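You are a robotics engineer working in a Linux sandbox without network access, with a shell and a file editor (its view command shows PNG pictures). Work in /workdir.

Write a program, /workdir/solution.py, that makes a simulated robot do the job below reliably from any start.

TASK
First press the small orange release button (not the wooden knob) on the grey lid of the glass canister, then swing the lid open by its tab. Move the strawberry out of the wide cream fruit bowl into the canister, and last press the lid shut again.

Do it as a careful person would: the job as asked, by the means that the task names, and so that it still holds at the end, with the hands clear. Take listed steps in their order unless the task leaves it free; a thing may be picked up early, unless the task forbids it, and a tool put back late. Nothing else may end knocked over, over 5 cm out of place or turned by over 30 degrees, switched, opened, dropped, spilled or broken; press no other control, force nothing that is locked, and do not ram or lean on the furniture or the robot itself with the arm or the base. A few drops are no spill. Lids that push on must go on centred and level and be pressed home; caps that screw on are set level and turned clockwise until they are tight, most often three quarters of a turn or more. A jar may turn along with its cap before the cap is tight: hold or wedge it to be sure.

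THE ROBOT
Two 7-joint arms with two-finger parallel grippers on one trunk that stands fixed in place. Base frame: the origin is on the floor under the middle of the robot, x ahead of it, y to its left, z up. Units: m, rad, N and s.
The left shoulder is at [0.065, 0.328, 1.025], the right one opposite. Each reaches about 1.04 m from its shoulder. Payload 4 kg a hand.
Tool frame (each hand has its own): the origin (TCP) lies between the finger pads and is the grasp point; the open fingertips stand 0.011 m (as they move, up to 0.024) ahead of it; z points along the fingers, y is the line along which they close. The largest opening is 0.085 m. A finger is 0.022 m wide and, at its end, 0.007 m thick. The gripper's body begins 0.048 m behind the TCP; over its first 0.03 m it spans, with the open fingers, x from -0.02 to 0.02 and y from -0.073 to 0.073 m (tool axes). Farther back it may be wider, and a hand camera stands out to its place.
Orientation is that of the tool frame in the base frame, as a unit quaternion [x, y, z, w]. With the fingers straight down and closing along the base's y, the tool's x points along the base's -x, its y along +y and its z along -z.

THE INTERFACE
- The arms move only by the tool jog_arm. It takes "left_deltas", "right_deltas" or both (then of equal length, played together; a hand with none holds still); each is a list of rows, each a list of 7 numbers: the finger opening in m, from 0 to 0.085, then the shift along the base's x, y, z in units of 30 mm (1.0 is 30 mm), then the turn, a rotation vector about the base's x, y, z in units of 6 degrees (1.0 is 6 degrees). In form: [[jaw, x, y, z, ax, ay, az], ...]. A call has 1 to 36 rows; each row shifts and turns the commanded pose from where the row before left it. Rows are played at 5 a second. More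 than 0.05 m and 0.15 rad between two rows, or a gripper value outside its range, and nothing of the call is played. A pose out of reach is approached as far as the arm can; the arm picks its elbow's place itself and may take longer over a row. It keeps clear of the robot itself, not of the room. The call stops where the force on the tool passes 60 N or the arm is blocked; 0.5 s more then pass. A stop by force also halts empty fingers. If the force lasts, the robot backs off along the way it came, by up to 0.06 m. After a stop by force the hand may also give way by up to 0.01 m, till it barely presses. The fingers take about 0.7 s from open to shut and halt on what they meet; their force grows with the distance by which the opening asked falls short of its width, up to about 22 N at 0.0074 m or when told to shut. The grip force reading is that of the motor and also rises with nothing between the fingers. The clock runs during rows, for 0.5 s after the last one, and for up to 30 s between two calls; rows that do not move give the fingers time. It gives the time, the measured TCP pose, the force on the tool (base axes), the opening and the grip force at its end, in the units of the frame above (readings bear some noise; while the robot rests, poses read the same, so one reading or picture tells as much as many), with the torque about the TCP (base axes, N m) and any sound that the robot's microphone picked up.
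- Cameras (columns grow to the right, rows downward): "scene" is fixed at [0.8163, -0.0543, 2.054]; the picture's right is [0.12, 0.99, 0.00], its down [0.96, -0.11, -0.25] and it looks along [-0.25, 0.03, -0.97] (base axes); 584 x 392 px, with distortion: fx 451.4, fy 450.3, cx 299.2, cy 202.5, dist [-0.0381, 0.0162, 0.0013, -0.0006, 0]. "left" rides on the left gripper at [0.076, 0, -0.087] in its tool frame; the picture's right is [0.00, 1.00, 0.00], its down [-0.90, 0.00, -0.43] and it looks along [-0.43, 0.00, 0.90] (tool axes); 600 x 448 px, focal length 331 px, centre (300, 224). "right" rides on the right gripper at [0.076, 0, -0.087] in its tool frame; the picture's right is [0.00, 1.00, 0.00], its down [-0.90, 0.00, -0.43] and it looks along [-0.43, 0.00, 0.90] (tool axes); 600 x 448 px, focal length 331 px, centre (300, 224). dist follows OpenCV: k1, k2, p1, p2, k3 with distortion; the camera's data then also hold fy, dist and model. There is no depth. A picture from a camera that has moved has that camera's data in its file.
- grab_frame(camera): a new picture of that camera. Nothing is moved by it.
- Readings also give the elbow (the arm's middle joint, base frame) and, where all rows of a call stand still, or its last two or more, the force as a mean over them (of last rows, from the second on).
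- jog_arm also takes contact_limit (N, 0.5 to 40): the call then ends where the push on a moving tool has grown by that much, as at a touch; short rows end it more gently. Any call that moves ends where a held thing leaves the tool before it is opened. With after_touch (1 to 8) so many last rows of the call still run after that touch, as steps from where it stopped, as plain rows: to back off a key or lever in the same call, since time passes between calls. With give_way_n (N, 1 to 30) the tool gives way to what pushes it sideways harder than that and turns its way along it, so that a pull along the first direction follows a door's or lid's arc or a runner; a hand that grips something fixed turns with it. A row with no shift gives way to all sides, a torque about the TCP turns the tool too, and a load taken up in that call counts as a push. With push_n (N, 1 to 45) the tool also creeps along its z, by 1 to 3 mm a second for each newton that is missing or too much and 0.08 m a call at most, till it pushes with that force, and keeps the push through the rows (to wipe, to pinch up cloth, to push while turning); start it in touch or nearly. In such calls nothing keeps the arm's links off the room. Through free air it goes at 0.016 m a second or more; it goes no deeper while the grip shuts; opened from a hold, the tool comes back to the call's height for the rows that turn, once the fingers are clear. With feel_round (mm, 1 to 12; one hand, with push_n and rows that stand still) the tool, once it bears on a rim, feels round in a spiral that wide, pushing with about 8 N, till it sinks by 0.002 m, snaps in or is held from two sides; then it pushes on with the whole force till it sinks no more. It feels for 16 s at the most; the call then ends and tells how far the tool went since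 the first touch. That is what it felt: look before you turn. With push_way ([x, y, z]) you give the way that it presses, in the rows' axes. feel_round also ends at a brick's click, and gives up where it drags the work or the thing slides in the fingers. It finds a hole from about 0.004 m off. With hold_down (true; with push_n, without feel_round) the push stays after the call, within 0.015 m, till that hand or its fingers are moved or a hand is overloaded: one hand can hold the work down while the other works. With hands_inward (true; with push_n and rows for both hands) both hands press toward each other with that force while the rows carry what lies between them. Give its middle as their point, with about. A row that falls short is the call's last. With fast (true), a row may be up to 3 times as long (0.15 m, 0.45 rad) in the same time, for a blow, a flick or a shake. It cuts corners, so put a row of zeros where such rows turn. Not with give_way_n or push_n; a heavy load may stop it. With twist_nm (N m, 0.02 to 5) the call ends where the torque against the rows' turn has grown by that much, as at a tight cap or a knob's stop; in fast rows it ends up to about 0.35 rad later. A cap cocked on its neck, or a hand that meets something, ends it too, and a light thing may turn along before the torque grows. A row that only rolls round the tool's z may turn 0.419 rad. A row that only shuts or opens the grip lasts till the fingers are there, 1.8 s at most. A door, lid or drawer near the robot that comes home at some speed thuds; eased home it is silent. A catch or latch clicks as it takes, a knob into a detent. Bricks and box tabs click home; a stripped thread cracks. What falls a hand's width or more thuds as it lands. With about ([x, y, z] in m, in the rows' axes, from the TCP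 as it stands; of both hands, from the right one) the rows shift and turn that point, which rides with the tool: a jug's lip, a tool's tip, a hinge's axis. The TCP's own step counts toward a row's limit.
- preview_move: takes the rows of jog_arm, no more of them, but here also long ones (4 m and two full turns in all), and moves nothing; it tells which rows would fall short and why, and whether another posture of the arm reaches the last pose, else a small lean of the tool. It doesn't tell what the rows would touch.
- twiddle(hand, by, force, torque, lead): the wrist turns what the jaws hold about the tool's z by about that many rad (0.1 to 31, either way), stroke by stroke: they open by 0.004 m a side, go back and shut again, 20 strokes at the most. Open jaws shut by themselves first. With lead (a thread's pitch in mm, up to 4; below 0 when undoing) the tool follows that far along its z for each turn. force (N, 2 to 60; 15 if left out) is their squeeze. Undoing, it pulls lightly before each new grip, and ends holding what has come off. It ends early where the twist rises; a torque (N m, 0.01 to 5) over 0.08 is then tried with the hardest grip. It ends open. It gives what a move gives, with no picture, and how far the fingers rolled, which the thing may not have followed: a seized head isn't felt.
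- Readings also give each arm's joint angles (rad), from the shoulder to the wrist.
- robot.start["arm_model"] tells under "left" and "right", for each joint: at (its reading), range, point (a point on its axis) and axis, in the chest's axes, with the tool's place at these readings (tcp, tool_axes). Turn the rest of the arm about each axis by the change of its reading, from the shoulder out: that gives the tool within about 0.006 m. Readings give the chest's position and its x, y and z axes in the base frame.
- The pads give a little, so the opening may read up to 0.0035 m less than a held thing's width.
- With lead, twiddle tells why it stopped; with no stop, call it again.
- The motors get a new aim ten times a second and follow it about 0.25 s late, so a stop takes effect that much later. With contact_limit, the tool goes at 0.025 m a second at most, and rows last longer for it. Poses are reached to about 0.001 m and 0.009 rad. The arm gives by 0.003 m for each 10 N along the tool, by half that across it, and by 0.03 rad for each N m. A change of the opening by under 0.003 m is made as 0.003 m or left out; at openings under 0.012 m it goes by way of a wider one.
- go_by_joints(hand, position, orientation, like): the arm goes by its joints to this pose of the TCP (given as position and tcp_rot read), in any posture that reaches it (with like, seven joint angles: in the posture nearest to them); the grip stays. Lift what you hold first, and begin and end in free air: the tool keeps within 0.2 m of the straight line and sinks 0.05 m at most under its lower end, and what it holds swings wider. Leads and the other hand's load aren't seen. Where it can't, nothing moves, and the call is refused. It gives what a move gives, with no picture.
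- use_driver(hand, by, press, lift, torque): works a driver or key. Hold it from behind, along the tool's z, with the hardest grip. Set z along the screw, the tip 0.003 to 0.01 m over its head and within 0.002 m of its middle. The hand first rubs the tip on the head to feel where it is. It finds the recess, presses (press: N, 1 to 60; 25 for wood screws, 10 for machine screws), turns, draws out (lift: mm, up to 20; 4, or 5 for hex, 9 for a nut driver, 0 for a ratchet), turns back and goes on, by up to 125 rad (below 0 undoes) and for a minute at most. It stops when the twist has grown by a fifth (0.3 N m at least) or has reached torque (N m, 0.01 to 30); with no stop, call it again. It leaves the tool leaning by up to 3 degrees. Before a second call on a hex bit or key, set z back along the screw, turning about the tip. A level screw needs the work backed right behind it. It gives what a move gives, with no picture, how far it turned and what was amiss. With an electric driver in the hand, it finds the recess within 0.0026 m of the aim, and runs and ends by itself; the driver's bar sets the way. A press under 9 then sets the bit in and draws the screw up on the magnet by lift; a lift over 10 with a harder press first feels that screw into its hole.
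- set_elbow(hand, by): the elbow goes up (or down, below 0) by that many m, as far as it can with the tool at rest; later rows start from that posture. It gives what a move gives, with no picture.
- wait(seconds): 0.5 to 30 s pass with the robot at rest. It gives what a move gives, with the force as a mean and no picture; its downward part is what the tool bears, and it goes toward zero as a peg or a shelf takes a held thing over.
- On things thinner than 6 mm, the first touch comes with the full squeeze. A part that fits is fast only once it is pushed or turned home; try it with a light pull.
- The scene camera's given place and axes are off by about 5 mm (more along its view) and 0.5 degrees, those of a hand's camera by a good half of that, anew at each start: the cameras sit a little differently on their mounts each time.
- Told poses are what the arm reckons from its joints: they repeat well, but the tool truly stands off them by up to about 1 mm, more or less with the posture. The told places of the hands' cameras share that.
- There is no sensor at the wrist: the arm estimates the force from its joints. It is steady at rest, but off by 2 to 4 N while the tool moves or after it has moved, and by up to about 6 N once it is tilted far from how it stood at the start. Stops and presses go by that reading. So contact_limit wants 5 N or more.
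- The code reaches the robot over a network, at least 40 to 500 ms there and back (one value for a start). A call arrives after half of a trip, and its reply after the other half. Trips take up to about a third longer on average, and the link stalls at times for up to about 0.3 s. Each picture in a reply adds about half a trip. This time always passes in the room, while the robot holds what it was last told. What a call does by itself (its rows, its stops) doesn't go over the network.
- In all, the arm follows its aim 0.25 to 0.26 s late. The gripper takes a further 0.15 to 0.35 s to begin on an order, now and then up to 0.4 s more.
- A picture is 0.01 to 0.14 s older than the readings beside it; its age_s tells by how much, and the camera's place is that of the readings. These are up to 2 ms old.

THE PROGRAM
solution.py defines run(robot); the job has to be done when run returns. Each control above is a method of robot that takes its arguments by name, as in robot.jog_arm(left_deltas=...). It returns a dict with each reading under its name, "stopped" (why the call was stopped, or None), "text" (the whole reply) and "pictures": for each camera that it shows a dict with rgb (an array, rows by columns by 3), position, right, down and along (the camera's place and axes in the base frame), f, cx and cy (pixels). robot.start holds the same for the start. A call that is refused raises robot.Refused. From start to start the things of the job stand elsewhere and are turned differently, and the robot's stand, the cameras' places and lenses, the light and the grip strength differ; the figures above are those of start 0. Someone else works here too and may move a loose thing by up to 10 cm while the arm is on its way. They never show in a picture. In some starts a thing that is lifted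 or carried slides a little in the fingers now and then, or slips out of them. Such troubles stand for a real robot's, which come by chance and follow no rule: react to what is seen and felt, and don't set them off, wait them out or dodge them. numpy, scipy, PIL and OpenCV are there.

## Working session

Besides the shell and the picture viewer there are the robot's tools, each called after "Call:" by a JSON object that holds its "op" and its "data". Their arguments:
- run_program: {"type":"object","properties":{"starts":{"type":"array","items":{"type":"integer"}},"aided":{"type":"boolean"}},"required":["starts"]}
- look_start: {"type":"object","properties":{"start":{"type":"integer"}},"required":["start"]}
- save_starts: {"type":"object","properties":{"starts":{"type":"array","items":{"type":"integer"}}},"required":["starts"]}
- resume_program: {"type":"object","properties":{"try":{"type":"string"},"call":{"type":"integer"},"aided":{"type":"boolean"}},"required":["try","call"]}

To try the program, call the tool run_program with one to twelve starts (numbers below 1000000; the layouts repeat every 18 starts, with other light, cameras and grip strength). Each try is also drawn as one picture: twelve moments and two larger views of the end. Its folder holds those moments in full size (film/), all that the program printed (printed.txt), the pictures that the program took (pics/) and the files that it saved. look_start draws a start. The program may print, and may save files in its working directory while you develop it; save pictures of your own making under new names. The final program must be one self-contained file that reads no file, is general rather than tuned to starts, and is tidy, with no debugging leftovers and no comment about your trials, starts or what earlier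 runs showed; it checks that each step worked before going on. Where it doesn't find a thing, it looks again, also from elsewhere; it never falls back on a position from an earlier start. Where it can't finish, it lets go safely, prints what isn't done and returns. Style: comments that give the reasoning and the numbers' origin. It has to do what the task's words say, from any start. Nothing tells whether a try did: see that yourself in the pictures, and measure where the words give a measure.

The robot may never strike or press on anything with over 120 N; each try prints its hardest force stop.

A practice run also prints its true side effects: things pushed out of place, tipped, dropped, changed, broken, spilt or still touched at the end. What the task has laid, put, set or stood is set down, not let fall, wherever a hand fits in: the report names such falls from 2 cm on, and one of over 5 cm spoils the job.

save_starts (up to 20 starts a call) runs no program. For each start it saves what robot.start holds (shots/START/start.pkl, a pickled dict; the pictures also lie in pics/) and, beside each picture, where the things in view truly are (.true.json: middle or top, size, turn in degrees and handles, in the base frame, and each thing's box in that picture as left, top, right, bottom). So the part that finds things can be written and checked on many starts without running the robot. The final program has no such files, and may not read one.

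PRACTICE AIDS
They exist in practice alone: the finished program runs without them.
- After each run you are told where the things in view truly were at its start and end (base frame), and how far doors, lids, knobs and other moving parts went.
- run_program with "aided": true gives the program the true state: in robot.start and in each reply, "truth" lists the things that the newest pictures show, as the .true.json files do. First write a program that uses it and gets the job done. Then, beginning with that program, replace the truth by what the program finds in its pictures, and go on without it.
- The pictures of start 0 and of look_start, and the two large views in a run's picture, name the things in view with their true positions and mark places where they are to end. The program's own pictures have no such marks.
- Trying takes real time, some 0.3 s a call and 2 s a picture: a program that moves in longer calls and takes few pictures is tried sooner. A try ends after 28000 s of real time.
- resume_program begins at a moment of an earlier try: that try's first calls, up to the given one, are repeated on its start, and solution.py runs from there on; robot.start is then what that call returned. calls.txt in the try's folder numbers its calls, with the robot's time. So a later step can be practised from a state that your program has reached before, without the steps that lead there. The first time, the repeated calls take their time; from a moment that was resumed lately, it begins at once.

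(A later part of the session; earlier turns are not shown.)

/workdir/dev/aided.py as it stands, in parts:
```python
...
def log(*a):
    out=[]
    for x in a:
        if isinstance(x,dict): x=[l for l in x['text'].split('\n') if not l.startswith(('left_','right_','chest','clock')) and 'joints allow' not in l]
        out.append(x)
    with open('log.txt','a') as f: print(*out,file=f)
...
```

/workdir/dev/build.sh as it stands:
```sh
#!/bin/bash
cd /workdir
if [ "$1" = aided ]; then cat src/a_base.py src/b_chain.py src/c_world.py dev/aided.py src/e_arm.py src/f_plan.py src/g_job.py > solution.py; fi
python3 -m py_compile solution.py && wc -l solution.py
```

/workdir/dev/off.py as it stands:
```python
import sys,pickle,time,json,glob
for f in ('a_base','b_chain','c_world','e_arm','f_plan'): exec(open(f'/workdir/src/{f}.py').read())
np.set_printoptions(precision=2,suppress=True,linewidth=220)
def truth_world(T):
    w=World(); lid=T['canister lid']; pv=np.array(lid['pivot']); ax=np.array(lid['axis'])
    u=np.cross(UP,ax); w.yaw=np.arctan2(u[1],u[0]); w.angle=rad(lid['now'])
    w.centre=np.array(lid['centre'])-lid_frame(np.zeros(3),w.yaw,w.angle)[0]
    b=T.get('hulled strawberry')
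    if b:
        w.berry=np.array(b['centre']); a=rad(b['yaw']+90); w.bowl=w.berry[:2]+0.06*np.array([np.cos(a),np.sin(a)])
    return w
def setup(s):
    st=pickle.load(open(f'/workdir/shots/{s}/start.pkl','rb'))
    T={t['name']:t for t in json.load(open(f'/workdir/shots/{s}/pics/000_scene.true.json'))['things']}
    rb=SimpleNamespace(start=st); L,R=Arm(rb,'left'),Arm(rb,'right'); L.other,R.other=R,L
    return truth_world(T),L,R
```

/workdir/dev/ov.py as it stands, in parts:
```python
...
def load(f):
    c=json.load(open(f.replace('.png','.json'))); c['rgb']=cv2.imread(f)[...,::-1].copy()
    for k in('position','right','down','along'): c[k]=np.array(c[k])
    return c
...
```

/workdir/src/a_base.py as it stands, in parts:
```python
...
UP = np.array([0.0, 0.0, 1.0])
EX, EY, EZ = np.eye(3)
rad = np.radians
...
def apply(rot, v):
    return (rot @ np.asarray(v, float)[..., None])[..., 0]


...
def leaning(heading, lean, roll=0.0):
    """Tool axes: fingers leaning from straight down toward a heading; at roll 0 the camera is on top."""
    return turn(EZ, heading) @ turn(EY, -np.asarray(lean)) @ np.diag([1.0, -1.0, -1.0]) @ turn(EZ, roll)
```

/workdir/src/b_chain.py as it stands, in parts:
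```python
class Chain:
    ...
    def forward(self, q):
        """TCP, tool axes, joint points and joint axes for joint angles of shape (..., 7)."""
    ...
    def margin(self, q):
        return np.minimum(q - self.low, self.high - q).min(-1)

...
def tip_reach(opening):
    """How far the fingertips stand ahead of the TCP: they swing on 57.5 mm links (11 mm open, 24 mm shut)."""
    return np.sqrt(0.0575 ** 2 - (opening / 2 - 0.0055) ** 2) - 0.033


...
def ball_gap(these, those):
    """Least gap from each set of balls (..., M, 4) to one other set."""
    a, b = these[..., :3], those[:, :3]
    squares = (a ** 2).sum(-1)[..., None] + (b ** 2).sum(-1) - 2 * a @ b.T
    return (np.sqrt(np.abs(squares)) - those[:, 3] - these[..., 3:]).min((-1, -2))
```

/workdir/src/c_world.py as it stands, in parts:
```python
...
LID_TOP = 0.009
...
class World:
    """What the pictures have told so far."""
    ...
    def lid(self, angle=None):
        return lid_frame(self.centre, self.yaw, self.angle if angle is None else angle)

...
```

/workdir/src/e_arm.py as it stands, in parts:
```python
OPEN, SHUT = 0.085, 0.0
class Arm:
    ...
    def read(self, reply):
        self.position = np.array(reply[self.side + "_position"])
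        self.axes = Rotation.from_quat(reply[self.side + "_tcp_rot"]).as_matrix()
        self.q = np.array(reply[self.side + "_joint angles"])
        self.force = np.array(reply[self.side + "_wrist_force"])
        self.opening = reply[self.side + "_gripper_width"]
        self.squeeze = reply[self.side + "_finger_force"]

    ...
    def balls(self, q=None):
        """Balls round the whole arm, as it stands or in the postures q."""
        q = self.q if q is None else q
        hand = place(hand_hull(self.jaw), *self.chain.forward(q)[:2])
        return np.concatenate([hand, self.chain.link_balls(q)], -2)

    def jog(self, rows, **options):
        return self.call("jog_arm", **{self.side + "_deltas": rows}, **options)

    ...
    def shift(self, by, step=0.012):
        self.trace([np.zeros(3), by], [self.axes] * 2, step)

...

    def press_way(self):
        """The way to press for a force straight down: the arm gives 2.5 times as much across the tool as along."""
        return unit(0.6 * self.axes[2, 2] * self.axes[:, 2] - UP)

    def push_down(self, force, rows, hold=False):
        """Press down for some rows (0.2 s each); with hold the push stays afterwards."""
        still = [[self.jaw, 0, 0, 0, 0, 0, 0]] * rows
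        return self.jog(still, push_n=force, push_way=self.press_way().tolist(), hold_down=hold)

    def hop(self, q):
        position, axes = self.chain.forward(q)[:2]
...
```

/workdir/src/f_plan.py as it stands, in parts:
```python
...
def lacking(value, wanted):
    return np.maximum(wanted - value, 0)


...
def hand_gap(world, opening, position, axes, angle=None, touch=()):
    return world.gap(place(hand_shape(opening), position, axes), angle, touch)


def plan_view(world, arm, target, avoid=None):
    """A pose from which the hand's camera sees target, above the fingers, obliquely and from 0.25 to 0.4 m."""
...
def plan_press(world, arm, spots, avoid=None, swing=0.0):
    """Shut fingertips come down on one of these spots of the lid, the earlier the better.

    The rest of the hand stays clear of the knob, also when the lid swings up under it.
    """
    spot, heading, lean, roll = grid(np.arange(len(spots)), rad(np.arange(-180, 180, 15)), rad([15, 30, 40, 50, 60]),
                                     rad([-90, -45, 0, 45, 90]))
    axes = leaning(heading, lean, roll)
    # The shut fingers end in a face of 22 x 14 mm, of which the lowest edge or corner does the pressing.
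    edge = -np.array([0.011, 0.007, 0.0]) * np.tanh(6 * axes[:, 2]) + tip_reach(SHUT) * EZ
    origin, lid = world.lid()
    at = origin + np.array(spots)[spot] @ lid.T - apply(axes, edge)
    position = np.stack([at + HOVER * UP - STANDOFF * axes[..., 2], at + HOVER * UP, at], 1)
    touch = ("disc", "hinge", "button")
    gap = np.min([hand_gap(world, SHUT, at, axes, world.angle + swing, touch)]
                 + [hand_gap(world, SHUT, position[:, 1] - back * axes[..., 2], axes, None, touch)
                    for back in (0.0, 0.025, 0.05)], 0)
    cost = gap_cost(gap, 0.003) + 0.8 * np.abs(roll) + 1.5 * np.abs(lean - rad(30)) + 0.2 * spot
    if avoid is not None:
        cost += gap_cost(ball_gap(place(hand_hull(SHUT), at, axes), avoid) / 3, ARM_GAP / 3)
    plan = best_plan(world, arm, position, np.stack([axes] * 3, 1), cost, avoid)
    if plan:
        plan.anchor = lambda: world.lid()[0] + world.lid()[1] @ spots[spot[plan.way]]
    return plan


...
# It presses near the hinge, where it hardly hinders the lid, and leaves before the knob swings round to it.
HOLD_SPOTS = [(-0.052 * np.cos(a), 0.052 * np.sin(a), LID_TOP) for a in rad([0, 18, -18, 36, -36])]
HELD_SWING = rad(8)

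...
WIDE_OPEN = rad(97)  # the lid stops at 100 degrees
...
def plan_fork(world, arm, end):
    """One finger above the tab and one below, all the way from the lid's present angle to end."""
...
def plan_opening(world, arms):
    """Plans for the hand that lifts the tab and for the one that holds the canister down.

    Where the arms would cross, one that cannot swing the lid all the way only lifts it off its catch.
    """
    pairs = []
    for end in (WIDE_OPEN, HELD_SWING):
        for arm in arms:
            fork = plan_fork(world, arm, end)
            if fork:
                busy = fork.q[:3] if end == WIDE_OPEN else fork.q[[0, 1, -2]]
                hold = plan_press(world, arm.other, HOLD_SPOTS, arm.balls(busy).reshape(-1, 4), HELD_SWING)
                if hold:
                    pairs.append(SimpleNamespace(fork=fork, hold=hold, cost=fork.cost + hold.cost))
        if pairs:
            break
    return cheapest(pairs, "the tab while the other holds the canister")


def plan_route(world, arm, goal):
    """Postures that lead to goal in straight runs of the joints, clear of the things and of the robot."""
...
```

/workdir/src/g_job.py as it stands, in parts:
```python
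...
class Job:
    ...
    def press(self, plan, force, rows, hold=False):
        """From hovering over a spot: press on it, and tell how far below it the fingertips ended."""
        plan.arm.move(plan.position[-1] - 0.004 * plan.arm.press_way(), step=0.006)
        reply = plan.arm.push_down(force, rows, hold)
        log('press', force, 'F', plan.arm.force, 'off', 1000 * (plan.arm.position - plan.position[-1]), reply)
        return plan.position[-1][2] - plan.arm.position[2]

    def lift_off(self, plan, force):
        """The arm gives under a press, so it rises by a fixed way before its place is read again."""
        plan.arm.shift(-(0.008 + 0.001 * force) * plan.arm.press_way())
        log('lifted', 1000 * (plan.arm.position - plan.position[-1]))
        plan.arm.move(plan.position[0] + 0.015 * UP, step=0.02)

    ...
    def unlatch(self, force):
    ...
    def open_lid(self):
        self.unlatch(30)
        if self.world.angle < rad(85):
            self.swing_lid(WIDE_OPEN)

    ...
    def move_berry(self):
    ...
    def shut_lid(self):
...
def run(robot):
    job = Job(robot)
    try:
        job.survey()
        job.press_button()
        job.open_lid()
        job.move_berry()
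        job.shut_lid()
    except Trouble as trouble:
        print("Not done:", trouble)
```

```bash
cd /workdir && cat > dev/t2.py <<'EOF'
exec(open('dev/off.py').read())
np.set_printoptions(precision=3)
w=World(); w.centre=np.array([0,0,1.055])
for spot in ([-0.053,0,LID_TOP],[-0.052,-0.01,LID_TOP]):
 for ang in (5,):
  print(spot,ang)
  for roll in (0,25,45):
    for lean in (40,50,60,70):
        heading=rad(np.arange(-120,121,15)); axes=leaning(heading,rad(lean),rad(roll))
        edge = -np.array([0.011, 0.007, 0.0]) * np.tanh(6 * axes[:, 2]) + tip_reach(SHUT) * EZ
        at=w.centre+spot-apply(axes,edge)
        print('  ',roll,lean,np.round(1000*hand_gap(w,SHUT,at,axes,rad(ang),('disc','hinge'))).astype(int))
EOF
python3 dev/t2.py; grep -h "^press" runs/017*/log.txt | cut -c1-100
```

```text
[-0.053, 0, 0.009] 5
   0 40 [-11 -11  -8   0   5   5   3   2   3   2   3   5   5   0  -8 -11 -11]
   0 50 [-7 -5  1  7  8  6  5  5  6  5  5  6  8  7  1 -5 -7]
   0 60 [-1  3  7  8  9  8  8  8  9  8  8  8  9  8  7  3 -1]
   0 70 [ 0  3  4  7 11 11 11 12 12 12 11 11 11  7  4  3  0]
   25 40 [-12 -12  -9  -8  -2   4   3   1   1   2   2   4   5   0  -4  -6  -9]
   25 50 [-12 -12  -6   1   7   7   6   5   5   5   5   5   7   7   2  -2  -6]
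   25 60 [-11  -5   3   6   8   9   9   8   8   8   8   7   8   8   6   4   1]
   25 70 [-2  1  4  7  9 10 11 12 12 11 10 10 10  7  3  1 -1]
   45 40 [-12 -12 -11  -5  -1   2   5   5   2   1   1   1   1   1  -3  -7 -12]
   45 50 [-10 -10  -3   3   8   9   9   8   5   4   4   2   2   3   1  -2  -7]
   45 60 [-9 -2  5  9 10 10 11 11  9  8  6  4  3  3  2  0 -3]
   45 70 [ -2   4   6  10  11  12  13  13  13  11   9   7   5   4  -2  -7 -12]
[-0.052, -0.01, 0.009] 5
   0 40 [-11 -11 -12  -8  -2   5   5   4   3   4   3   3   5   6   1  -6 -11]
   0 50 [-11  -9  -6  -1   7   8   7   6   6   6   6   6   7   8   7   3  -3]
   0 60 [-7 -1  2  7  8 10  9  8  9  9  9  8  9 10  9  7  5]
   0 70 [-6  0  4  5  9 11 11 11 12 13 12 11 11 11  5  3  3]
   25 40 [-11 -12 -12  -9  -8  -3   3   4   2   2   3   3   4   6   2  -2  -6]
   25 50 [-12 -12 -12  -7   0   7   8   6   5   5   6   5   6   7   7   4  -1]
   25 60 [-12 -12  -7   1   6   9   9   9   9   9   9   8   8   8   9   7   5]
   25 70 [-5 -3  1  4  7 10 11 12 12 13 12 11 10 10  5  2 -1]
   45 40 [-12 -12 -12 -11  -6  -1   2   5   6   3   1   1   1   2   2  -2  -5]
   45 50 [-10 -10 -10  -4   2   7  10  10   8   6   4   4   3   3   3   2  -1]
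   45 60 [-11 -10  -4   4  10  10  11  12  11  10   8   7   5   4   4   3   0]
   45 70 [-10  -3   5   7  11  11  12  13  14  13  12  10   7   6   3  -4  -9]
press 16 F [ 4.3  2.6 15.1] off [-2.852 -1.504 -3.062] ['heard: click']
press 30 F [  6.4 -11.5  27.9] off [-0.56   3.824 -4.227] []
press 16 F [ 5.9  5.8 14.2] off [-0.85  -3.476 -3.262] ['heard: click']
press 30 F [ 5.6  1.2 30.1] off [-7.276  7.24  -3.278] []
press 30 F [ 1.8  4.1 32.1] off [-1.541 -8.196 -6.43 ] ['heard: click']
press 16 F [ 1.2  3.2 16.4] off [-2.295 -2.787 -3.462] ['heard: click']
press 30 F [ 0.3 10.7 28. ] off [-0.206 -2.456 -4.2  ] []
press 30 F [ 0.8  9.7 29.1] off [-3.937 -3.229 -6.458] ['heard: click']
press 16 F [ 2.2  2.2 15.5] off [-1.86  -3.926 -4.104] ['heard: click']
press 30 F [ 2.9 -1.2 31.2] off [-0.846  4.309 -0.904] []
press 30 F [ 3.8  2.3 31. ] off [ -4.49  -12.322  -6.858] ['heard: click']
press 16 F [ 2.  -1.5 17. ] off [-2.52   2.279 -0.562] ['heard: click']
press 30 F [ 4.7 -5.2 31.1] off [-10.888  -3.946   0.522] []
press 30 F [-0.7 -1.8 31.7] off [ 0.225  9.821 -3.83 ] ['heard: click']
press 16 F [ 1.2 -3.3 15.8] off [-5.501  3.882 -3.062] ['heard: click']
press 30 F [ 2.1  3.7 30.2] off [-2.134 -4.524 -1.244] []
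press 30 F [10.   1.5 29.1] off [-10.175   5.48   -4.558] ['heard: click']
press 16 F [ 1.1 -4.3 15.6] off [-2.459  5.88  -3.862] ['heard: click']
press 30 F [ 0.9  2.3 30.4] off [-1.47  -0.993 -1.604] []
press 30 F [ 4.8 -9.1 28.2] off [-0.87   9.024 -6.726] ['heard: click']
press 16 F [ 0.3  4.4 15.4] off [ 0.467 -3.488 -3.73 ] ['heard: click']
press 30 F [ 0.9 -2.4 32.6] off [ 0.227  4.682 -1.904] []
press 30 F [-1.9  2.  31.3] off [  0.575 -12.084  -6.258] ['heard: click']
```

```bash
cd /workdir && python3 - <<'EOF'
s=open('src/e_arm.py').read()
a=s.index('    def press_way'); b=s.index('    def hop')
s=s[:a]+'''    def push_down(self, force, rows, hold=False):
        """Press straight down for some rows (0.2 s each); with hold the push stays afterwards."""
        still = [[self.jaw, 0, 0, 0, 0, 0, 0]] * rows
        return self.jog(still, push_n=force, push_way=[0, 0, -1], hold_down=hold)

'''+s[b:]
open('src/e_arm.py','w').write(s)
s=open('src/g_job.py').read()
s=s.replace("plan.position[-1] - 0.004 * plan.arm.press_way(), step=0.006)","plan.position[-1] + 0.004 * UP, step=0.006)\n        F0 = plan.arm.force")
s=s.replace("plan.arm.shift(-(0.008 + 0.001 * force) * plan.arm.press_way())","plan.arm.shift((0.008 + 0.001 * force) * UP)")
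s=s.replace("'F', plan.arm.force, 'off', 1000 * (plan.arm.position - plan.position[-1]), reply)","'F', (plan.arm.force - F0) @ self.world.lid()[1], 'off', 1000 * (plan.arm.position - plan.position[-1]) @ self.world.lid()[1], 'z', (plan.arm.axes[:, 2] @ self.world.lid()[1]).round(2), plan.arm.axes[2, 1].round(2), reply)")
s=s.replace("self.unlatch(30)","self.unlatch(32)").replace("        job.move_berry()\n        job.shut_lid()\n","        #job.move_berry()\n        #job.shut_lid()\n")
open('src/g_job.py','w').write(s)
s=open('src/f_plan.py').read()
s=s.replace("HOLD_SPOTS = [(-0.052 * np.cos(a), 0.052 * np.sin(a), LID_TOP) for a in rad([0, 18, -18, 36, -36])]","HOLD_SPOTS = [(-0.053, 0.0, LID_TOP), (-0.052, 0.01, LID_TOP), (-0.052, -0.01, LID_TOP)]")
s=s.replace("reshape(-1, 4), HELD_SWING)","reshape(-1, 4), rad(5))").replace("HELD_SWING = rad(8)","HELD_SWING = rad(7)")
s=s.replace("rad([15, 30, 40, 50, 60]),\n                                     rad([-90, -45, 0, 45, 90]))","rad([15, 30, 40, 50, 60, 68]),\n                                     rad([-60, -25, 0, 25, 60]))").replace("+ 0.2 * spot","+ 0.5 * (spot > 0)").replace("0.8 * np.abs(roll) + 1.5","1.5 * np.abs(roll) + 1.5")
open('src/f_plan.py','w').write(s)
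EOF
cat > dev/t.py <<'EOF'
exec(open('dev/off.py').read())
for s in map(int,sys.argv[1:]):
    w,L,R=setup(s)
    for a in (L,R):
        p=plan_view(w,a,w.centre+0.02*UP,a.other.balls()); a.q=p.q[0]; a.jaw=0.02
    try: p=plan_opening(w,(L,R))
    except Trouble as e: print(s,e); continue
    z=p.hold.axes[0][:,2]@w.lid()[1]
    print(s,p.fork.arm.side,round(np.degrees(p.fork.end)),'cost %.1f %.1f'%(p.fork.cost,p.hold.cost),'head %.0f lean %.0f'%(np.degrees(np.arctan2(z[1],z[0])),np.degrees(np.arccos(-z[2]))),'yz %.2f'%p.hold.axes[0][2,1],(p.hold.anchor()-w.centre)@w.lid()[1]*1000,'margins %.2f %.2f'%(L.chain.margin(p.fork.q).min(),L.chain.margin(p.hold.q).min()))
EOF
python3 dev/t.py $(seq 0 17); dev/build.sh aided
```

```text
0 right 97 cost 1.4 1.5 head 2 lean 68 yz 0.00 [-53.  -0.   9.] margins 0.53 0.58
1 right 97 cost 0.3 2.0 head -26 lean 68 yz 0.00 [-53.  -0.   9.] margins 0.57 0.49
2 right 97 cost 0.3 1.9 head -21 lean 68 yz 0.00 [-53.   0.   9.] margins 0.76 0.68
3 left 97 cost 0.5 2.8 head 76 lean 50 yz 0.00 [-53.   0.   9.] margins 0.59 0.40
4 left 97 cost 2.0 3.0 head -103 lean 60 yz 0.00 [-52.  10.   9.] margins 0.22 0.63
5 right 97 cost 0.3 1.7 head 3 lean 68 yz 0.00 [-53.   0.   9.] margins 0.74 0.66
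6 left 97 cost 2.6 1.7 head 1 lean 68 yz 0.00 [-53.  -0.   9.] margins 0.12 0.62
7 left 7 cost 0.4 1.7 head -53 lean 68 yz 0.00 [-53.   0.   9.] margins 0.50 0.75
8 left 97 cost 0.3 1.9 head 33 lean 68 yz 0.00 [-53.   0.   9.] margins 0.87 0.71
9 right 97 cost 1.6 1.8 head -8 lean 68 yz 0.00 [-53.  -0.   9.] margins 0.32 0.49
10 right 97 cost 2.0 4.7 head 116 lean 68 yz 0.00 [-52. -10.   9.] margins 0.23 0.66
11 left 97 cost 3.6 1.5 head -4 lean 68 yz 0.00 [-53.  -0.   9.] margins 0.24 0.71
12 right 97 cost 1.8 1.5 head 7 lean 68 yz 0.00 [-53.  -0.   9.] margins 0.21 0.63
13 left 97 cost 0.4 1.5 head -7 lean 68 yz 0.00 [-53.  -0.   9.] margins 0.80 0.79
14 right 97 cost 0.5 1.5 head 4 lean 68 yz 0.00 [-53.   0.   9.] margins 0.47 0.79
15 right 97 cost 2.0 4.2 head 112 lean 60 yz 0.00 [-52. -10.   9.] margins 0.22 0.67
16 right 97 cost 0.3 2.0 head -32 lean 68 yz 0.00 [-53.  -0.   9.] margins 0.60 0.59
17 right 97 cost 0.5 2.8 head -78 lean 50 yz 0.00 [-53.   0.   9.] margins 0.55 0.68
803 solution.py
```

```bash
cd /workdir && python3 - <<'EOF'
s=open('src/f_plan.py').read()
s=s.replace("cost=fork.cost + hold.cost))\n        if pairs:\n            break\n","cost=fork.cost + hold.cost + detour))\n")
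s=s.replace("for end in (WIDE_OPEN, HELD_SWING):","for end, detour in ((WIDE_OPEN, 0.0), (HELD_SWING, 2.0)):")
s=s.replace("1.5 * np.abs(lean - rad(30))","1.5 * np.abs(lean - rad(30)) + 4 * lacking(rad(55), lean)")
open('src/f_plan.py','w').write(s)
EOF
python3 dev/t.py 3 4 6 10 11 15 17; dev/build.sh aided
cat > dev/unl.py <<'EOF'
import sys,re
for f in sys.argv[1:]:
    L=open(f+'/log.txt').read().split('\n')
    i=[k for k,l in enumerate(L) if l.startswith('fork in')]
    for i in i:
        num=lambda s:[float(x) for x in re.findall(r'-?\d+\.?\d*(?:e-?\d+)?',s)]
        p=[l for l in L[:i] if l.startswith('press')]
        n=num(L[i]); print(f[5:],'spot',n[-3:-1],'hold',re.sub(r'(\.\d)\d+',r'\1',p[-1][6:]))
        sw=[num(l) for l in L[i+1:i+9] if l.startswith('swing')]
        t=[l for l in L[i:] if 'T unlatch' in l][0]; t0=[l for l in L[:i] if ' T ' in l][-1]; t1=[l for l in L[i:] if 'T canister' in l][0]
        a,b,c=num(t0),num(t),num(t1)
        print('    load',[round(n[2]-s[3]) for s in sw],'sq',[round(s[5]) for s in sw],'angle',b[3],'tilt',a[8],b[8],'moved',[round(1000*(c[k]-a[k])) for k in(4,5)],c[7]-a[7],'open',c[3])
EOF
```

```text
3 left 97 cost 0.5 2.8 head 76 lean 50 yz 0.00 [-53.   0.   9.] margins 0.59 0.40
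4 right 7 cost 0.4 2.2 head 77 lean 50 yz 0.00 [-53.  -0.   9.] margins 0.59 0.70
6 left 7 cost 0.5 2.1 head -59 lean 50 yz 0.00 [-53.  -0.   9.] margins 0.73 0.56
10 left 7 cost 0.3 2.2 head -79 lean 50 yz 0.00 [-53.   0.   9.] margins 0.84 0.68
11 left 7 cost 0.4 2.0 head -49 lean 50 yz 0.00 [-53.  -0.   9.] margins 0.51 0.64
15 left 7 cost 0.4 2.4 head -83 lean 50 yz 0.00 [-52.  10.   9.] margins 0.78 0.77
17 right 97 cost 0.5 2.8 head -78 lean 50 yz 0.00 [-53.   0.   9.] margins 0.55 0.68
801 solution.py
```

Call:
{"op": "run_program", "data": {"starts": [10,3,6,15,11,17], "aided": true}}

```text
start 10: the program ran to its end; ended at 110 s after 76 calls; force stops 0; side effects: none; picture: runs/018_start10/film.png
truly, at the start (base frame, m): canister vent button middle [0.618, -0.152, 1.067], slid to -0.0 (shut 0.0, open 0.003); canister lid middle [0.654, -0.133, 1.055], turned to -0.0 degrees (shut 0.0, open 100.0); hulled strawberry middle [0.737, 0.171, 0.936], turned -45.0 degrees; vacuum canister middle [0.655, -0.133, 0.979], turned -116.0 degrees; canister pump middle [0.668, -0.139, 1.115], slid to -0.0 (shut 0.0, open 0.028)
truly, at the end (base frame, m): canister vent button middle [0.721, -0.201, 1.142], slid to -0.0 (shut 0.0, open 0.003); canister lid middle [0.722, -0.165, 1.12], turned to 96.3 degrees (shut 0.0, open 100.0); hulled strawberry middle [0.737, 0.171, 0.936], turned -45.0 degrees; vacuum canister middle [0.655, -0.133, 0.979], turned -116.0 degrees; canister pump middle [0.775, -0.19, 1.097], slid to -0.0 (shut 0.0, open 0.028); stoneware fruit bowl middle [0.779, 0.214, 0.948], turned -45.0 degrees
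truly, parts that move: canister vent button slides from 0 (shut) to 3 (open) mm: -0 at the start, -0 to 3 on the way, -0 at the end; canister lid turns from 0 (shut) to 100 (open) degrees: -0 at the start, -0 to 96.3 on the way, 96.3 at the end; canister pump slides from 0 (shut) to 28 (open) mm: -0 at the start, -0 to -0 on the way, -0 at the end

start 3: the program ran to its end; ended at 121 s after 74 calls; force stops 0; side effects: none; picture: runs/018_start3/film.png
truly, at the start (base frame, m): canister vent button middle [0.627, -0.124, 1.067], slid to -0.0 (shut 0.0, open 0.003); canister lid middle [0.601, -0.092, 1.055], turned to -0.0 degrees (shut 0.0, open 100.0); hulled strawberry middle [0.728, 0.163, 0.936], turned -45.0 degrees; vacuum canister middle [0.602, -0.091, 0.979], turned -16.0 degrees; canister pump middle [0.606, -0.077, 1.115], slid to -0.0 (shut 0.0, open 0.028)
truly, at the end (base frame, m): canister vent button middle [0.658, -0.015, 1.142], slid to -0.0 (shut 0.0, open 0.003); canister lid middle [0.622, -0.019, 1.12], turned to 96.2 degrees (shut 0.0, open 100.0); hulled strawberry middle [0.728, 0.163, 0.936], turned -45.0 degrees; vacuum canister middle [0.602, -0.091, 0.979], turned -16.0 degrees; canister pump middle [0.638, 0.037, 1.097], slid to -0.0 (shut 0.0, open 0.028); stoneware fruit bowl middle [0.771, 0.205, 0.948], turned -45.0 degrees
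truly, parts that move: canister vent button slides from 0 (shut) to 3 (open) mm: -0 at the start, -0 to 3 on the way, -0 at the end; canister lid turns from 0 (shut) to 100 (open) degrees: -0 at the start, -0 to 96.2 on the way, 96.2 at the end; canister pump slides from 0 (shut) to 28 (open) mm: -0 at the start, -0 to -0 on the way, -0 at the end

start 6: the program ran to its end; ended at 136 s after 82 calls; force stops 0; side effects: none; picture: runs/018_start6/film.png
truly, at the start (base frame, m): canister vent button middle [0.542, -0.039, 1.067], slid to -0.0 (shut 0.0, open 0.003); canister lid middle [0.575, -0.063, 1.055], turned to -0.0 degrees (shut 0.0, open 100.0); hulled strawberry middle [0.701, 0.135, 0.936], turned -45.0 degrees; vacuum canister middle [0.575, -0.064, 0.979], turned 179.0 degrees; canister pump middle [0.575, -0.079, 1.115], slid to -0.0 (shut 0.0, open 0.028); stoneware fruit bowl middle [0.743, 0.177, 0.948], turned -45.0 degrees
truly, at the end (base frame, m): canister vent button middle [0.541, -0.152, 1.143], slid to -0.0 (shut 0.0, open 0.003); canister lid middle [0.574, -0.139, 1.12], turned to 95.9 degrees (shut 0.0, open 100.0); hulled strawberry middle [0.701, 0.135, 0.936], turned -45.0 degrees; vacuum canister middle [0.576, -0.064, 0.979], turned 179.0 degrees; canister pump middle [0.573, -0.197, 1.098], slid to -0.0 (shut 0.0, open 0.028); stoneware fruit bowl middle [0.743, 0.177, 0.948], turned -45.0 degrees
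truly, parts that move: canister vent button slides from 0 (shut) to 3 (open) mm: -0 at the start, -0 to 3 on the way, -0 at the end; canister lid turns from 0 (shut) to 100 (open) degrees: -0 at the start, -0 to 95.9 on the way, 95.9 at the end; canister pump slides from 0 (shut) to 28 (open) mm: -0 at the start, -0 to -0 on the way, -0 at the end

start 15: the program ran to its end; ended at 119 s after 79 calls; force stops 0; side effects: none; picture: runs/018_start15/film.png
truly, at the start (base frame, m): canister vent button middle [0.605, -0.113, 1.067], slid to -0.0 (shut 0.0, open 0.003); canister lid middle [0.639, -0.092, 1.055], turned to -0.0 degrees (shut 0.0, open 100.0); hulled strawberry middle [0.934, 0.1, 0.936], turned -90.0 degrees; vacuum canister middle [0.64, -0.092, 0.979], turned -112.0 degrees; canister pump middle [0.654, -0.098, 1.115], slid to -0.0 (shut 0.0, open 0.028)
truly, at the end (base frame, m): canister vent button middle [0.71, -0.155, 1.142], slid to -0.0 (shut 0.0, open 0.003); canister lid middle [0.71, -0.119, 1.12], turned to 96.0 degrees (shut 0.0, open 100.0); hulled strawberry middle [0.934, 0.1, 0.936], turned -90.0 degrees; vacuum canister middle [0.64, -0.092, 0.979], turned -112.0 degrees; canister pump middle [0.764, -0.141, 1.098], slid to -0.0 (shut 0.0, open 0.028)
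truly, parts that move: canister vent button slides from 0 (shut) to 3 (open) mm: -0 at the start, -0 to 3 on the way, -0 at the end; canister lid turns from 0 (shut) to 100 (open) degrees: -0 at the start, -0 to 96 on the way, 96 at the end; canister pump slides from 0 (shut) to 28 (open) mm: -0 at the start, -0 to -0 on the way, -0 at the end

start 11: the program ran to its end; ended at 117 s after 74 calls; force stops 0; side effects: none; picture: runs/018_start11/film.png
truly, at the start (base frame, m): canister vent button middle [0.538, 0.01, 1.067], slid to -0.0 (shut 0.0, open 0.003); canister lid middle [0.573, -0.012, 1.055], turned to -0.0 degrees (shut 0.0, open 100.0); hulled strawberry middle [0.789, 0.05, 0.936], turned -90.0 degrees; vacuum canister middle [0.573, -0.013, 0.979], turned -176.0 degrees; canister pump middle [0.574, -0.028, 1.115], slid to -0.0 (shut 0.0, open 0.028)
truly, at the end (base frame, m): canister vent button middle [0.547, -0.104, 1.143], slid to -0.0 (shut 0.0, open 0.003); canister lid middle [0.579, -0.087, 1.12], turned to 95.9 degrees (shut 0.0, open 100.0); hulled strawberry middle [0.789, 0.05, 0.936], turned -90.0 degrees; vacuum canister middle [0.573, -0.013, 0.979], turned -176.0 degrees; canister pump middle [0.583, -0.145, 1.098], slid to -0.0 (shut 0.0, open 0.028); stoneware fruit bowl middle [0.849, 0.05, 0.948], turned -90.0 degrees
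truly, parts that move: canister vent button slides from 0 (shut) to 3 (open) mm: -0 at the start, -0 to 3 on the way, -0 at the end; canister lid turns from 0 (shut) to 100 (open) degrees: -0 at the start, -0 to 95.9 on the way, 95.9 at the end; canister pump slides from 0 (shut) to 28 (open) mm: -0 at the start, -0 to -0 on the way, -0 at the end

start 17: the program ran to its end; ended at 139 s after 78 calls; force stops 0; side effects: none; picture: runs/018_start17/film.png
truly, at the start (base frame, m): canister vent button middle [0.52, 0.16, 1.067], slid to -0.0 (shut 0.0, open 0.003); canister lid middle [0.558, 0.147, 1.055], turned to -0.0 degrees (shut 0.0, open 100.0); hulled strawberry middle [0.821, -0.098, 0.936], turned -135.0 degrees; vacuum canister middle [0.559, 0.146, 0.979], turned -163.0 degrees; canister pump middle [0.563, 0.131, 1.115], slid to -0.0 (shut 0.0, open 0.028)
truly, at the end (base frame, m): canister vent button middle [0.516, 0.202, 1.067], slid to -0.0 (shut 0.0, open 0.003); canister lid middle [0.555, 0.19, 1.055], turned to -0.0 degrees (shut 0.0, open 100.0); hulled strawberry middle [0.821, -0.098, 0.936], turned -135.0 degrees; vacuum canister middle [0.556, 0.189, 0.979], turned -161.0 degrees; canister pump middle [0.561, 0.175, 1.115], slid to -0.0 (shut 0.0, open 0.028)
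truly, parts that move: canister vent button slides from 0 (shut) to 3 (open) mm: -0 at the start, -0 to 3 on the way, -0 at the end; canister lid turns from 0 (shut) to 100 (open) degrees: -0 at the start, -0 to 0.2 on the way, -0 at the end; canister pump slides from 0 (shut) to 28 (open) mm: -0 at the start, -0 to -0 on the way, -0 at the end
Not done: the right arm refused a move: it found no way there; nothing moved
```

```bash
cd /workdir && python3 dev/unl.py runs/018*
```

```text
018_start10 spot [-0.053, 0.0] hold 32 F [ 1.5  4.1 31.4  ] off [-1.1  0.2 -0.9] z [ 0.1 -0.7 -0.6] 0.0 []
    load [1, 1, 4, 7, 9, 11, 11, 4] sq [0, 0, 1, 3, 4, 5, 5, 1] angle 4.7 tilt 0.0 1.0 moved [0, 0] -1.0 open 2.6
018_start11 spot [-0.053, -0.0] hold 32 F [-2.2   7.3 32.   ] off [-0.5  0.8 -2.2] z [ 0.5 -0.6  -0.6] 0.0 []
    load [-1, 3, 5, 3, 3, 3, 3, 2] sq [0, 2, 3, 1, 2, 2, 2, 2] angle 5.7 tilt 0.0 0.0 moved [0, 0] 0.0 open 2.5
018_start15 spot [-0.052, 0.01] hold 32 F [ 3.2  4.3 30.3  ] off [ 0.0  0.6  -1.9] z [ 0.0 -0.7 -0.6] 0.0 []
    load [1, 2, 3, 5, 7, 3, 4, 4] sq [0, 0, 1, 2, 4, 1, 2, 2] angle 4.3 tilt 0.0 1.0 moved [0, 0] 0.0 open 2.6
018_start17 spot [-0.053, 0.0] hold 32 F [ 2.5  2.6 29.9  ] off [-0.6  0.6 -1.5] z [ 0.1 -0.7 -0.6] 0.0 []
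    load [1, 4, 4, 7, 6, 9, 12, 12] sq [0, 1, 2, 3, 3, 4, 5, 6] angle 0.2 tilt 0.0 2.0 moved [-3, 43] 1.0 open -0.0
018_start3 spot [-0.053, 0.0] hold 32 F [ 1.5   0.4 30.4  ] off [ 0.3 -0.9 -1.5] z [ 0.1  0.7 -0.6] -0.0 []
    load [1, 2, 6, 7, 9, 4, 5, 3] sq [0, 1, 3, 4, 5, 1, 1, 2] angle 5.4 tilt 0.0 0.0 moved [0, 0] 0.0 open 96.2
018_start6 spot [-0.053, 0.0] hold 32 F [-9.1  8.0 34.4  ] off [ 0.4 -0.4 -1.2] z [ 0.4  -0.6 -0.6] 0.0 []
    load [0, 0, 3, 7, 2, 4, 5, 5] sq [0, 0, 2, 4, 1, 2, 2, 2] angle 4.4 tilt 0.0 0.0 moved [1, 0] 0.0 open 2.6
```

```bash
cd /workdir && tail -8 runs/018_start17/log.txt | cut -c1-190; tail -12 runs/018_start17/calls.txt; python3 - <<'EOF'
import pickle,numpy as np
np.set_printoptions(precision=2,suppress=True)
L=pickle.load(open('runs/018_start17/looks.pkl','rb'))
for l in L[-4::2]: print(l['tag'],{k:(v['q'],v['position']) for k,v in l['arms'].items()})
EOF
```

```text
swing 4.375 F [ 7.3 -1.  -5.9] w 0.015 3.3 off [ 1.206 -2.183 -4.02 ] q [ 1.312  0.953  0.019  1.293 -1.466 -1.368  2.391]
swing 5.25 F [ 5.9  0.2 -8.4] w 0.015 4.0 off [ 1.638 -2.666 -5.456] q [ 1.309  0.944  0.016  1.3   -1.466 -1.361  2.381]
swing 6.125000000000001 F [  5.7  -0.4 -10.9] w 0.0157 5.1 off [ 1.659 -2.515 -7.089] q [ 1.306  0.942  0.01   1.292 -1.478 -1.361  2.386]
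swing 7.0 F [  5.6  -2.6 -11.7] w 0.0161 6.1 off [ 1.669 -3.63  -8.218] q [ 1.304  0.934  0.009  1.3   -1.477 -1.356  2.372]
   T unlatch lid [0.561, 0.142, 1.057] 0.2 can [0.56, 0.143, 0.981] -162.0 2 btn -0.0 berry [0.821, -0.098, 0.936] [0.863, -0.141, 0.948]
lifted [-0.403 -0.412 18.996]
swing 97.0 F [5.6 1.5 1.2] w 0.014 0.1 off [ 0.062  0.075 -0.32 ] q [ 0.794  0.218 -0.096  1.77  -1.515 -0.515  1.201]
   T canister lid [0.555, 0.19, 1.055] -0.0 can [0.556, 0.189, 0.979] -161.0 0 btn -0.0 berry [0.821, -0.098, 0.936] [0.863, -0.141, 0.948]
66 113.5 s go_by_joints
67 115.9 s go_by_joints
68 118.1 s go_by_joints
69 120.3 s go_by_joints
70 122.2 s jog_arm
71 129.7 s jog_arm
72 131.2 s jog_arm
73 133.1 s jog_arm
74 133.3 s grab_frame
75 133.6 s grab_frame
76 136.2 s go_by_joints
77 138.2 s go_by_joints
canister {'left': (array([ 0.9 ,  0.43,  0.03,  1.55,  0.96,  1.17, -1.82]), array([0.56, 0.09, 1.09])), 'right': (array([ 1.42,  0.96,  0.01,  1.34, -1.5 , -1.48,  2.41]), array([0.46, 0.23, 1.06]))}
canister {'left': (array([-1.26,  0.64, -1.23,  1.12, -0.36,  1.64,  1.4 ]), array([0.49, 0.38, 1.25])), 'right': (array([ 0.84,  0.08, -0.14,  1.86, -1.62, -0.59,  1.28]), array([0.52, 0.04, 1.23]))}
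```

View /workdir/runs/018_start17/film.png

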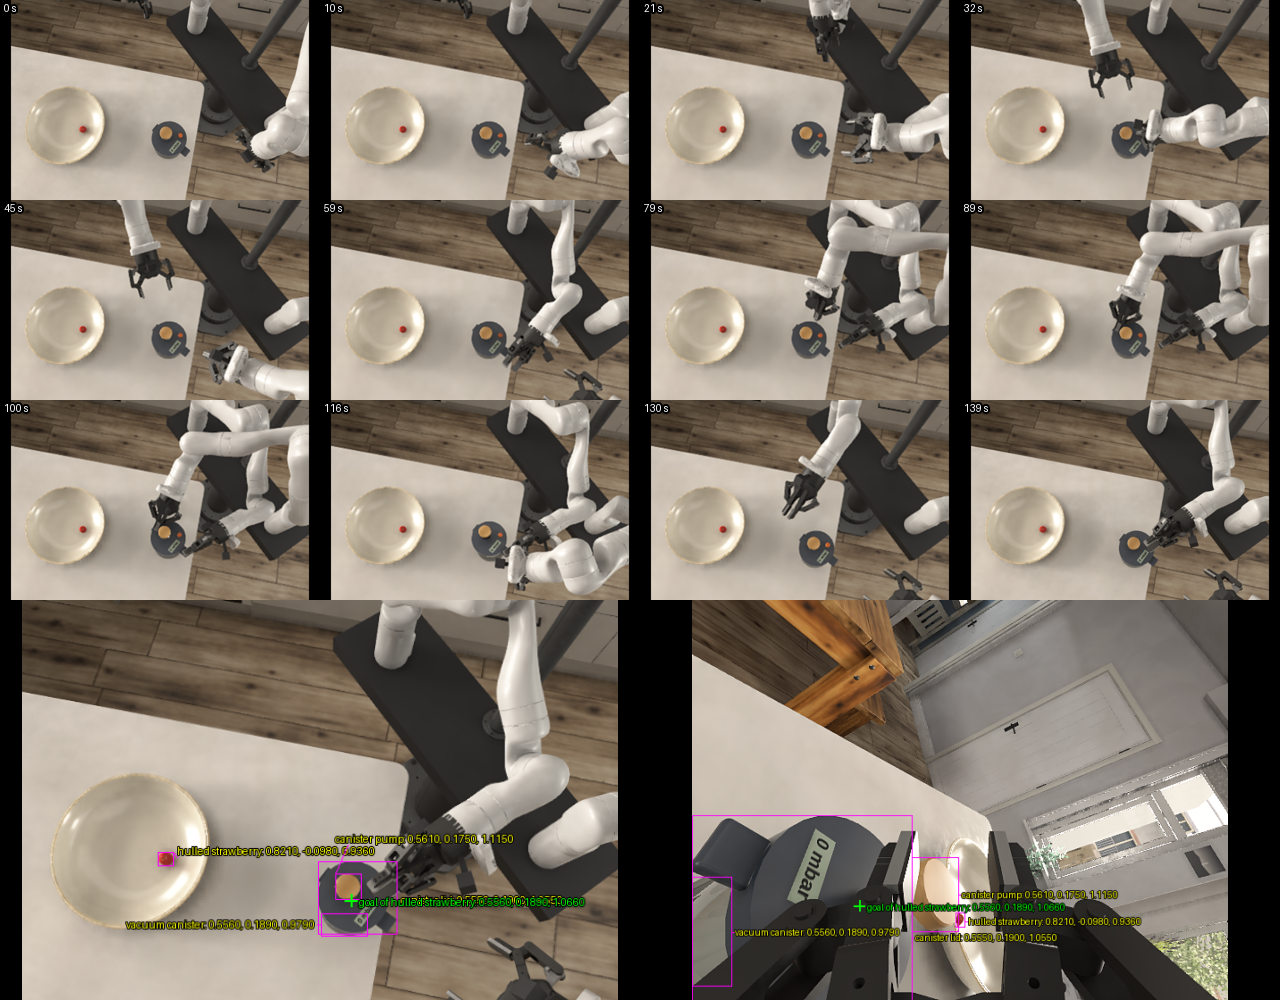

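```bash
cd /workdir && cat > dev/t2.py <<'EOF'
exec(open('dev/off.py').read())
w,L,R=setup(17)
Lk=pickle.load(open('runs/018_start17/looks.pkl','rb'))[-1]
w=truth_world({t['name']:t for l in pickle.load(open('runs/018_start17/looks.pkl','rb')) for t in l['truth']})
for a in (L,R): a.q=Lk['arms'][a.side]['q']; a.jaw=Lk['arms'][a.side]['jaw']
for a in (L,R):
    p=plan_fork(w,a,WIDE_OPEN)
    if not p: continue
    print(a.side,p.cost,p.q[0],p.position[0]); r=plan_route(w,a,p.q[0]); print(r)
    for via in r:
        hops = int(np.abs(via - a.q).max() / 0.6) + 1
        for q in np.linspace(a.q, via, hops + 1)[1:]:
            print(q,a.chain.forward(q)[0],'wrist',a.chain.forward(q)[2][5],'gap',ball_gap(a.balls(q),a.other.balls()).round(3),ball_gap(a.balls(q),np.array([[*a.other.chain.shoulder,0.05]])).round(3))
        a.q=via
EOF
python3 dev/t2.py
```

```text
right 0.37827275890623 [ 1.43  1.02  0.    1.2  -1.5  -1.47  2.49] [0.45 0.27 1.05]
[array([ 1.15,  0.4 , -0.04,  1.5 , -1.55, -1.04,  1.81]), array([ 1.43,  1.02,  0.  ,  1.2 , -1.5 , -1.47,  2.49])]
[ 1.15  0.4  -0.04  1.5  -1.55 -1.04  1.81] [0.54 0.13 1.26] wrist [0.24 0.1  1.31] gap 0.154 0.303
[ 1.29  0.71 -0.02  1.35 -1.52 -1.26  2.15] [0.51 0.21 1.16] wrist [0.21 0.2  1.2 ] gap 0.046 0.152
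[ 1.43  1.02  0.    1.2  -1.5  -1.47  2.49] [0.45 0.27 1.05] wrist [0.14 0.27 1.05] gap 0.132 -0.002
```

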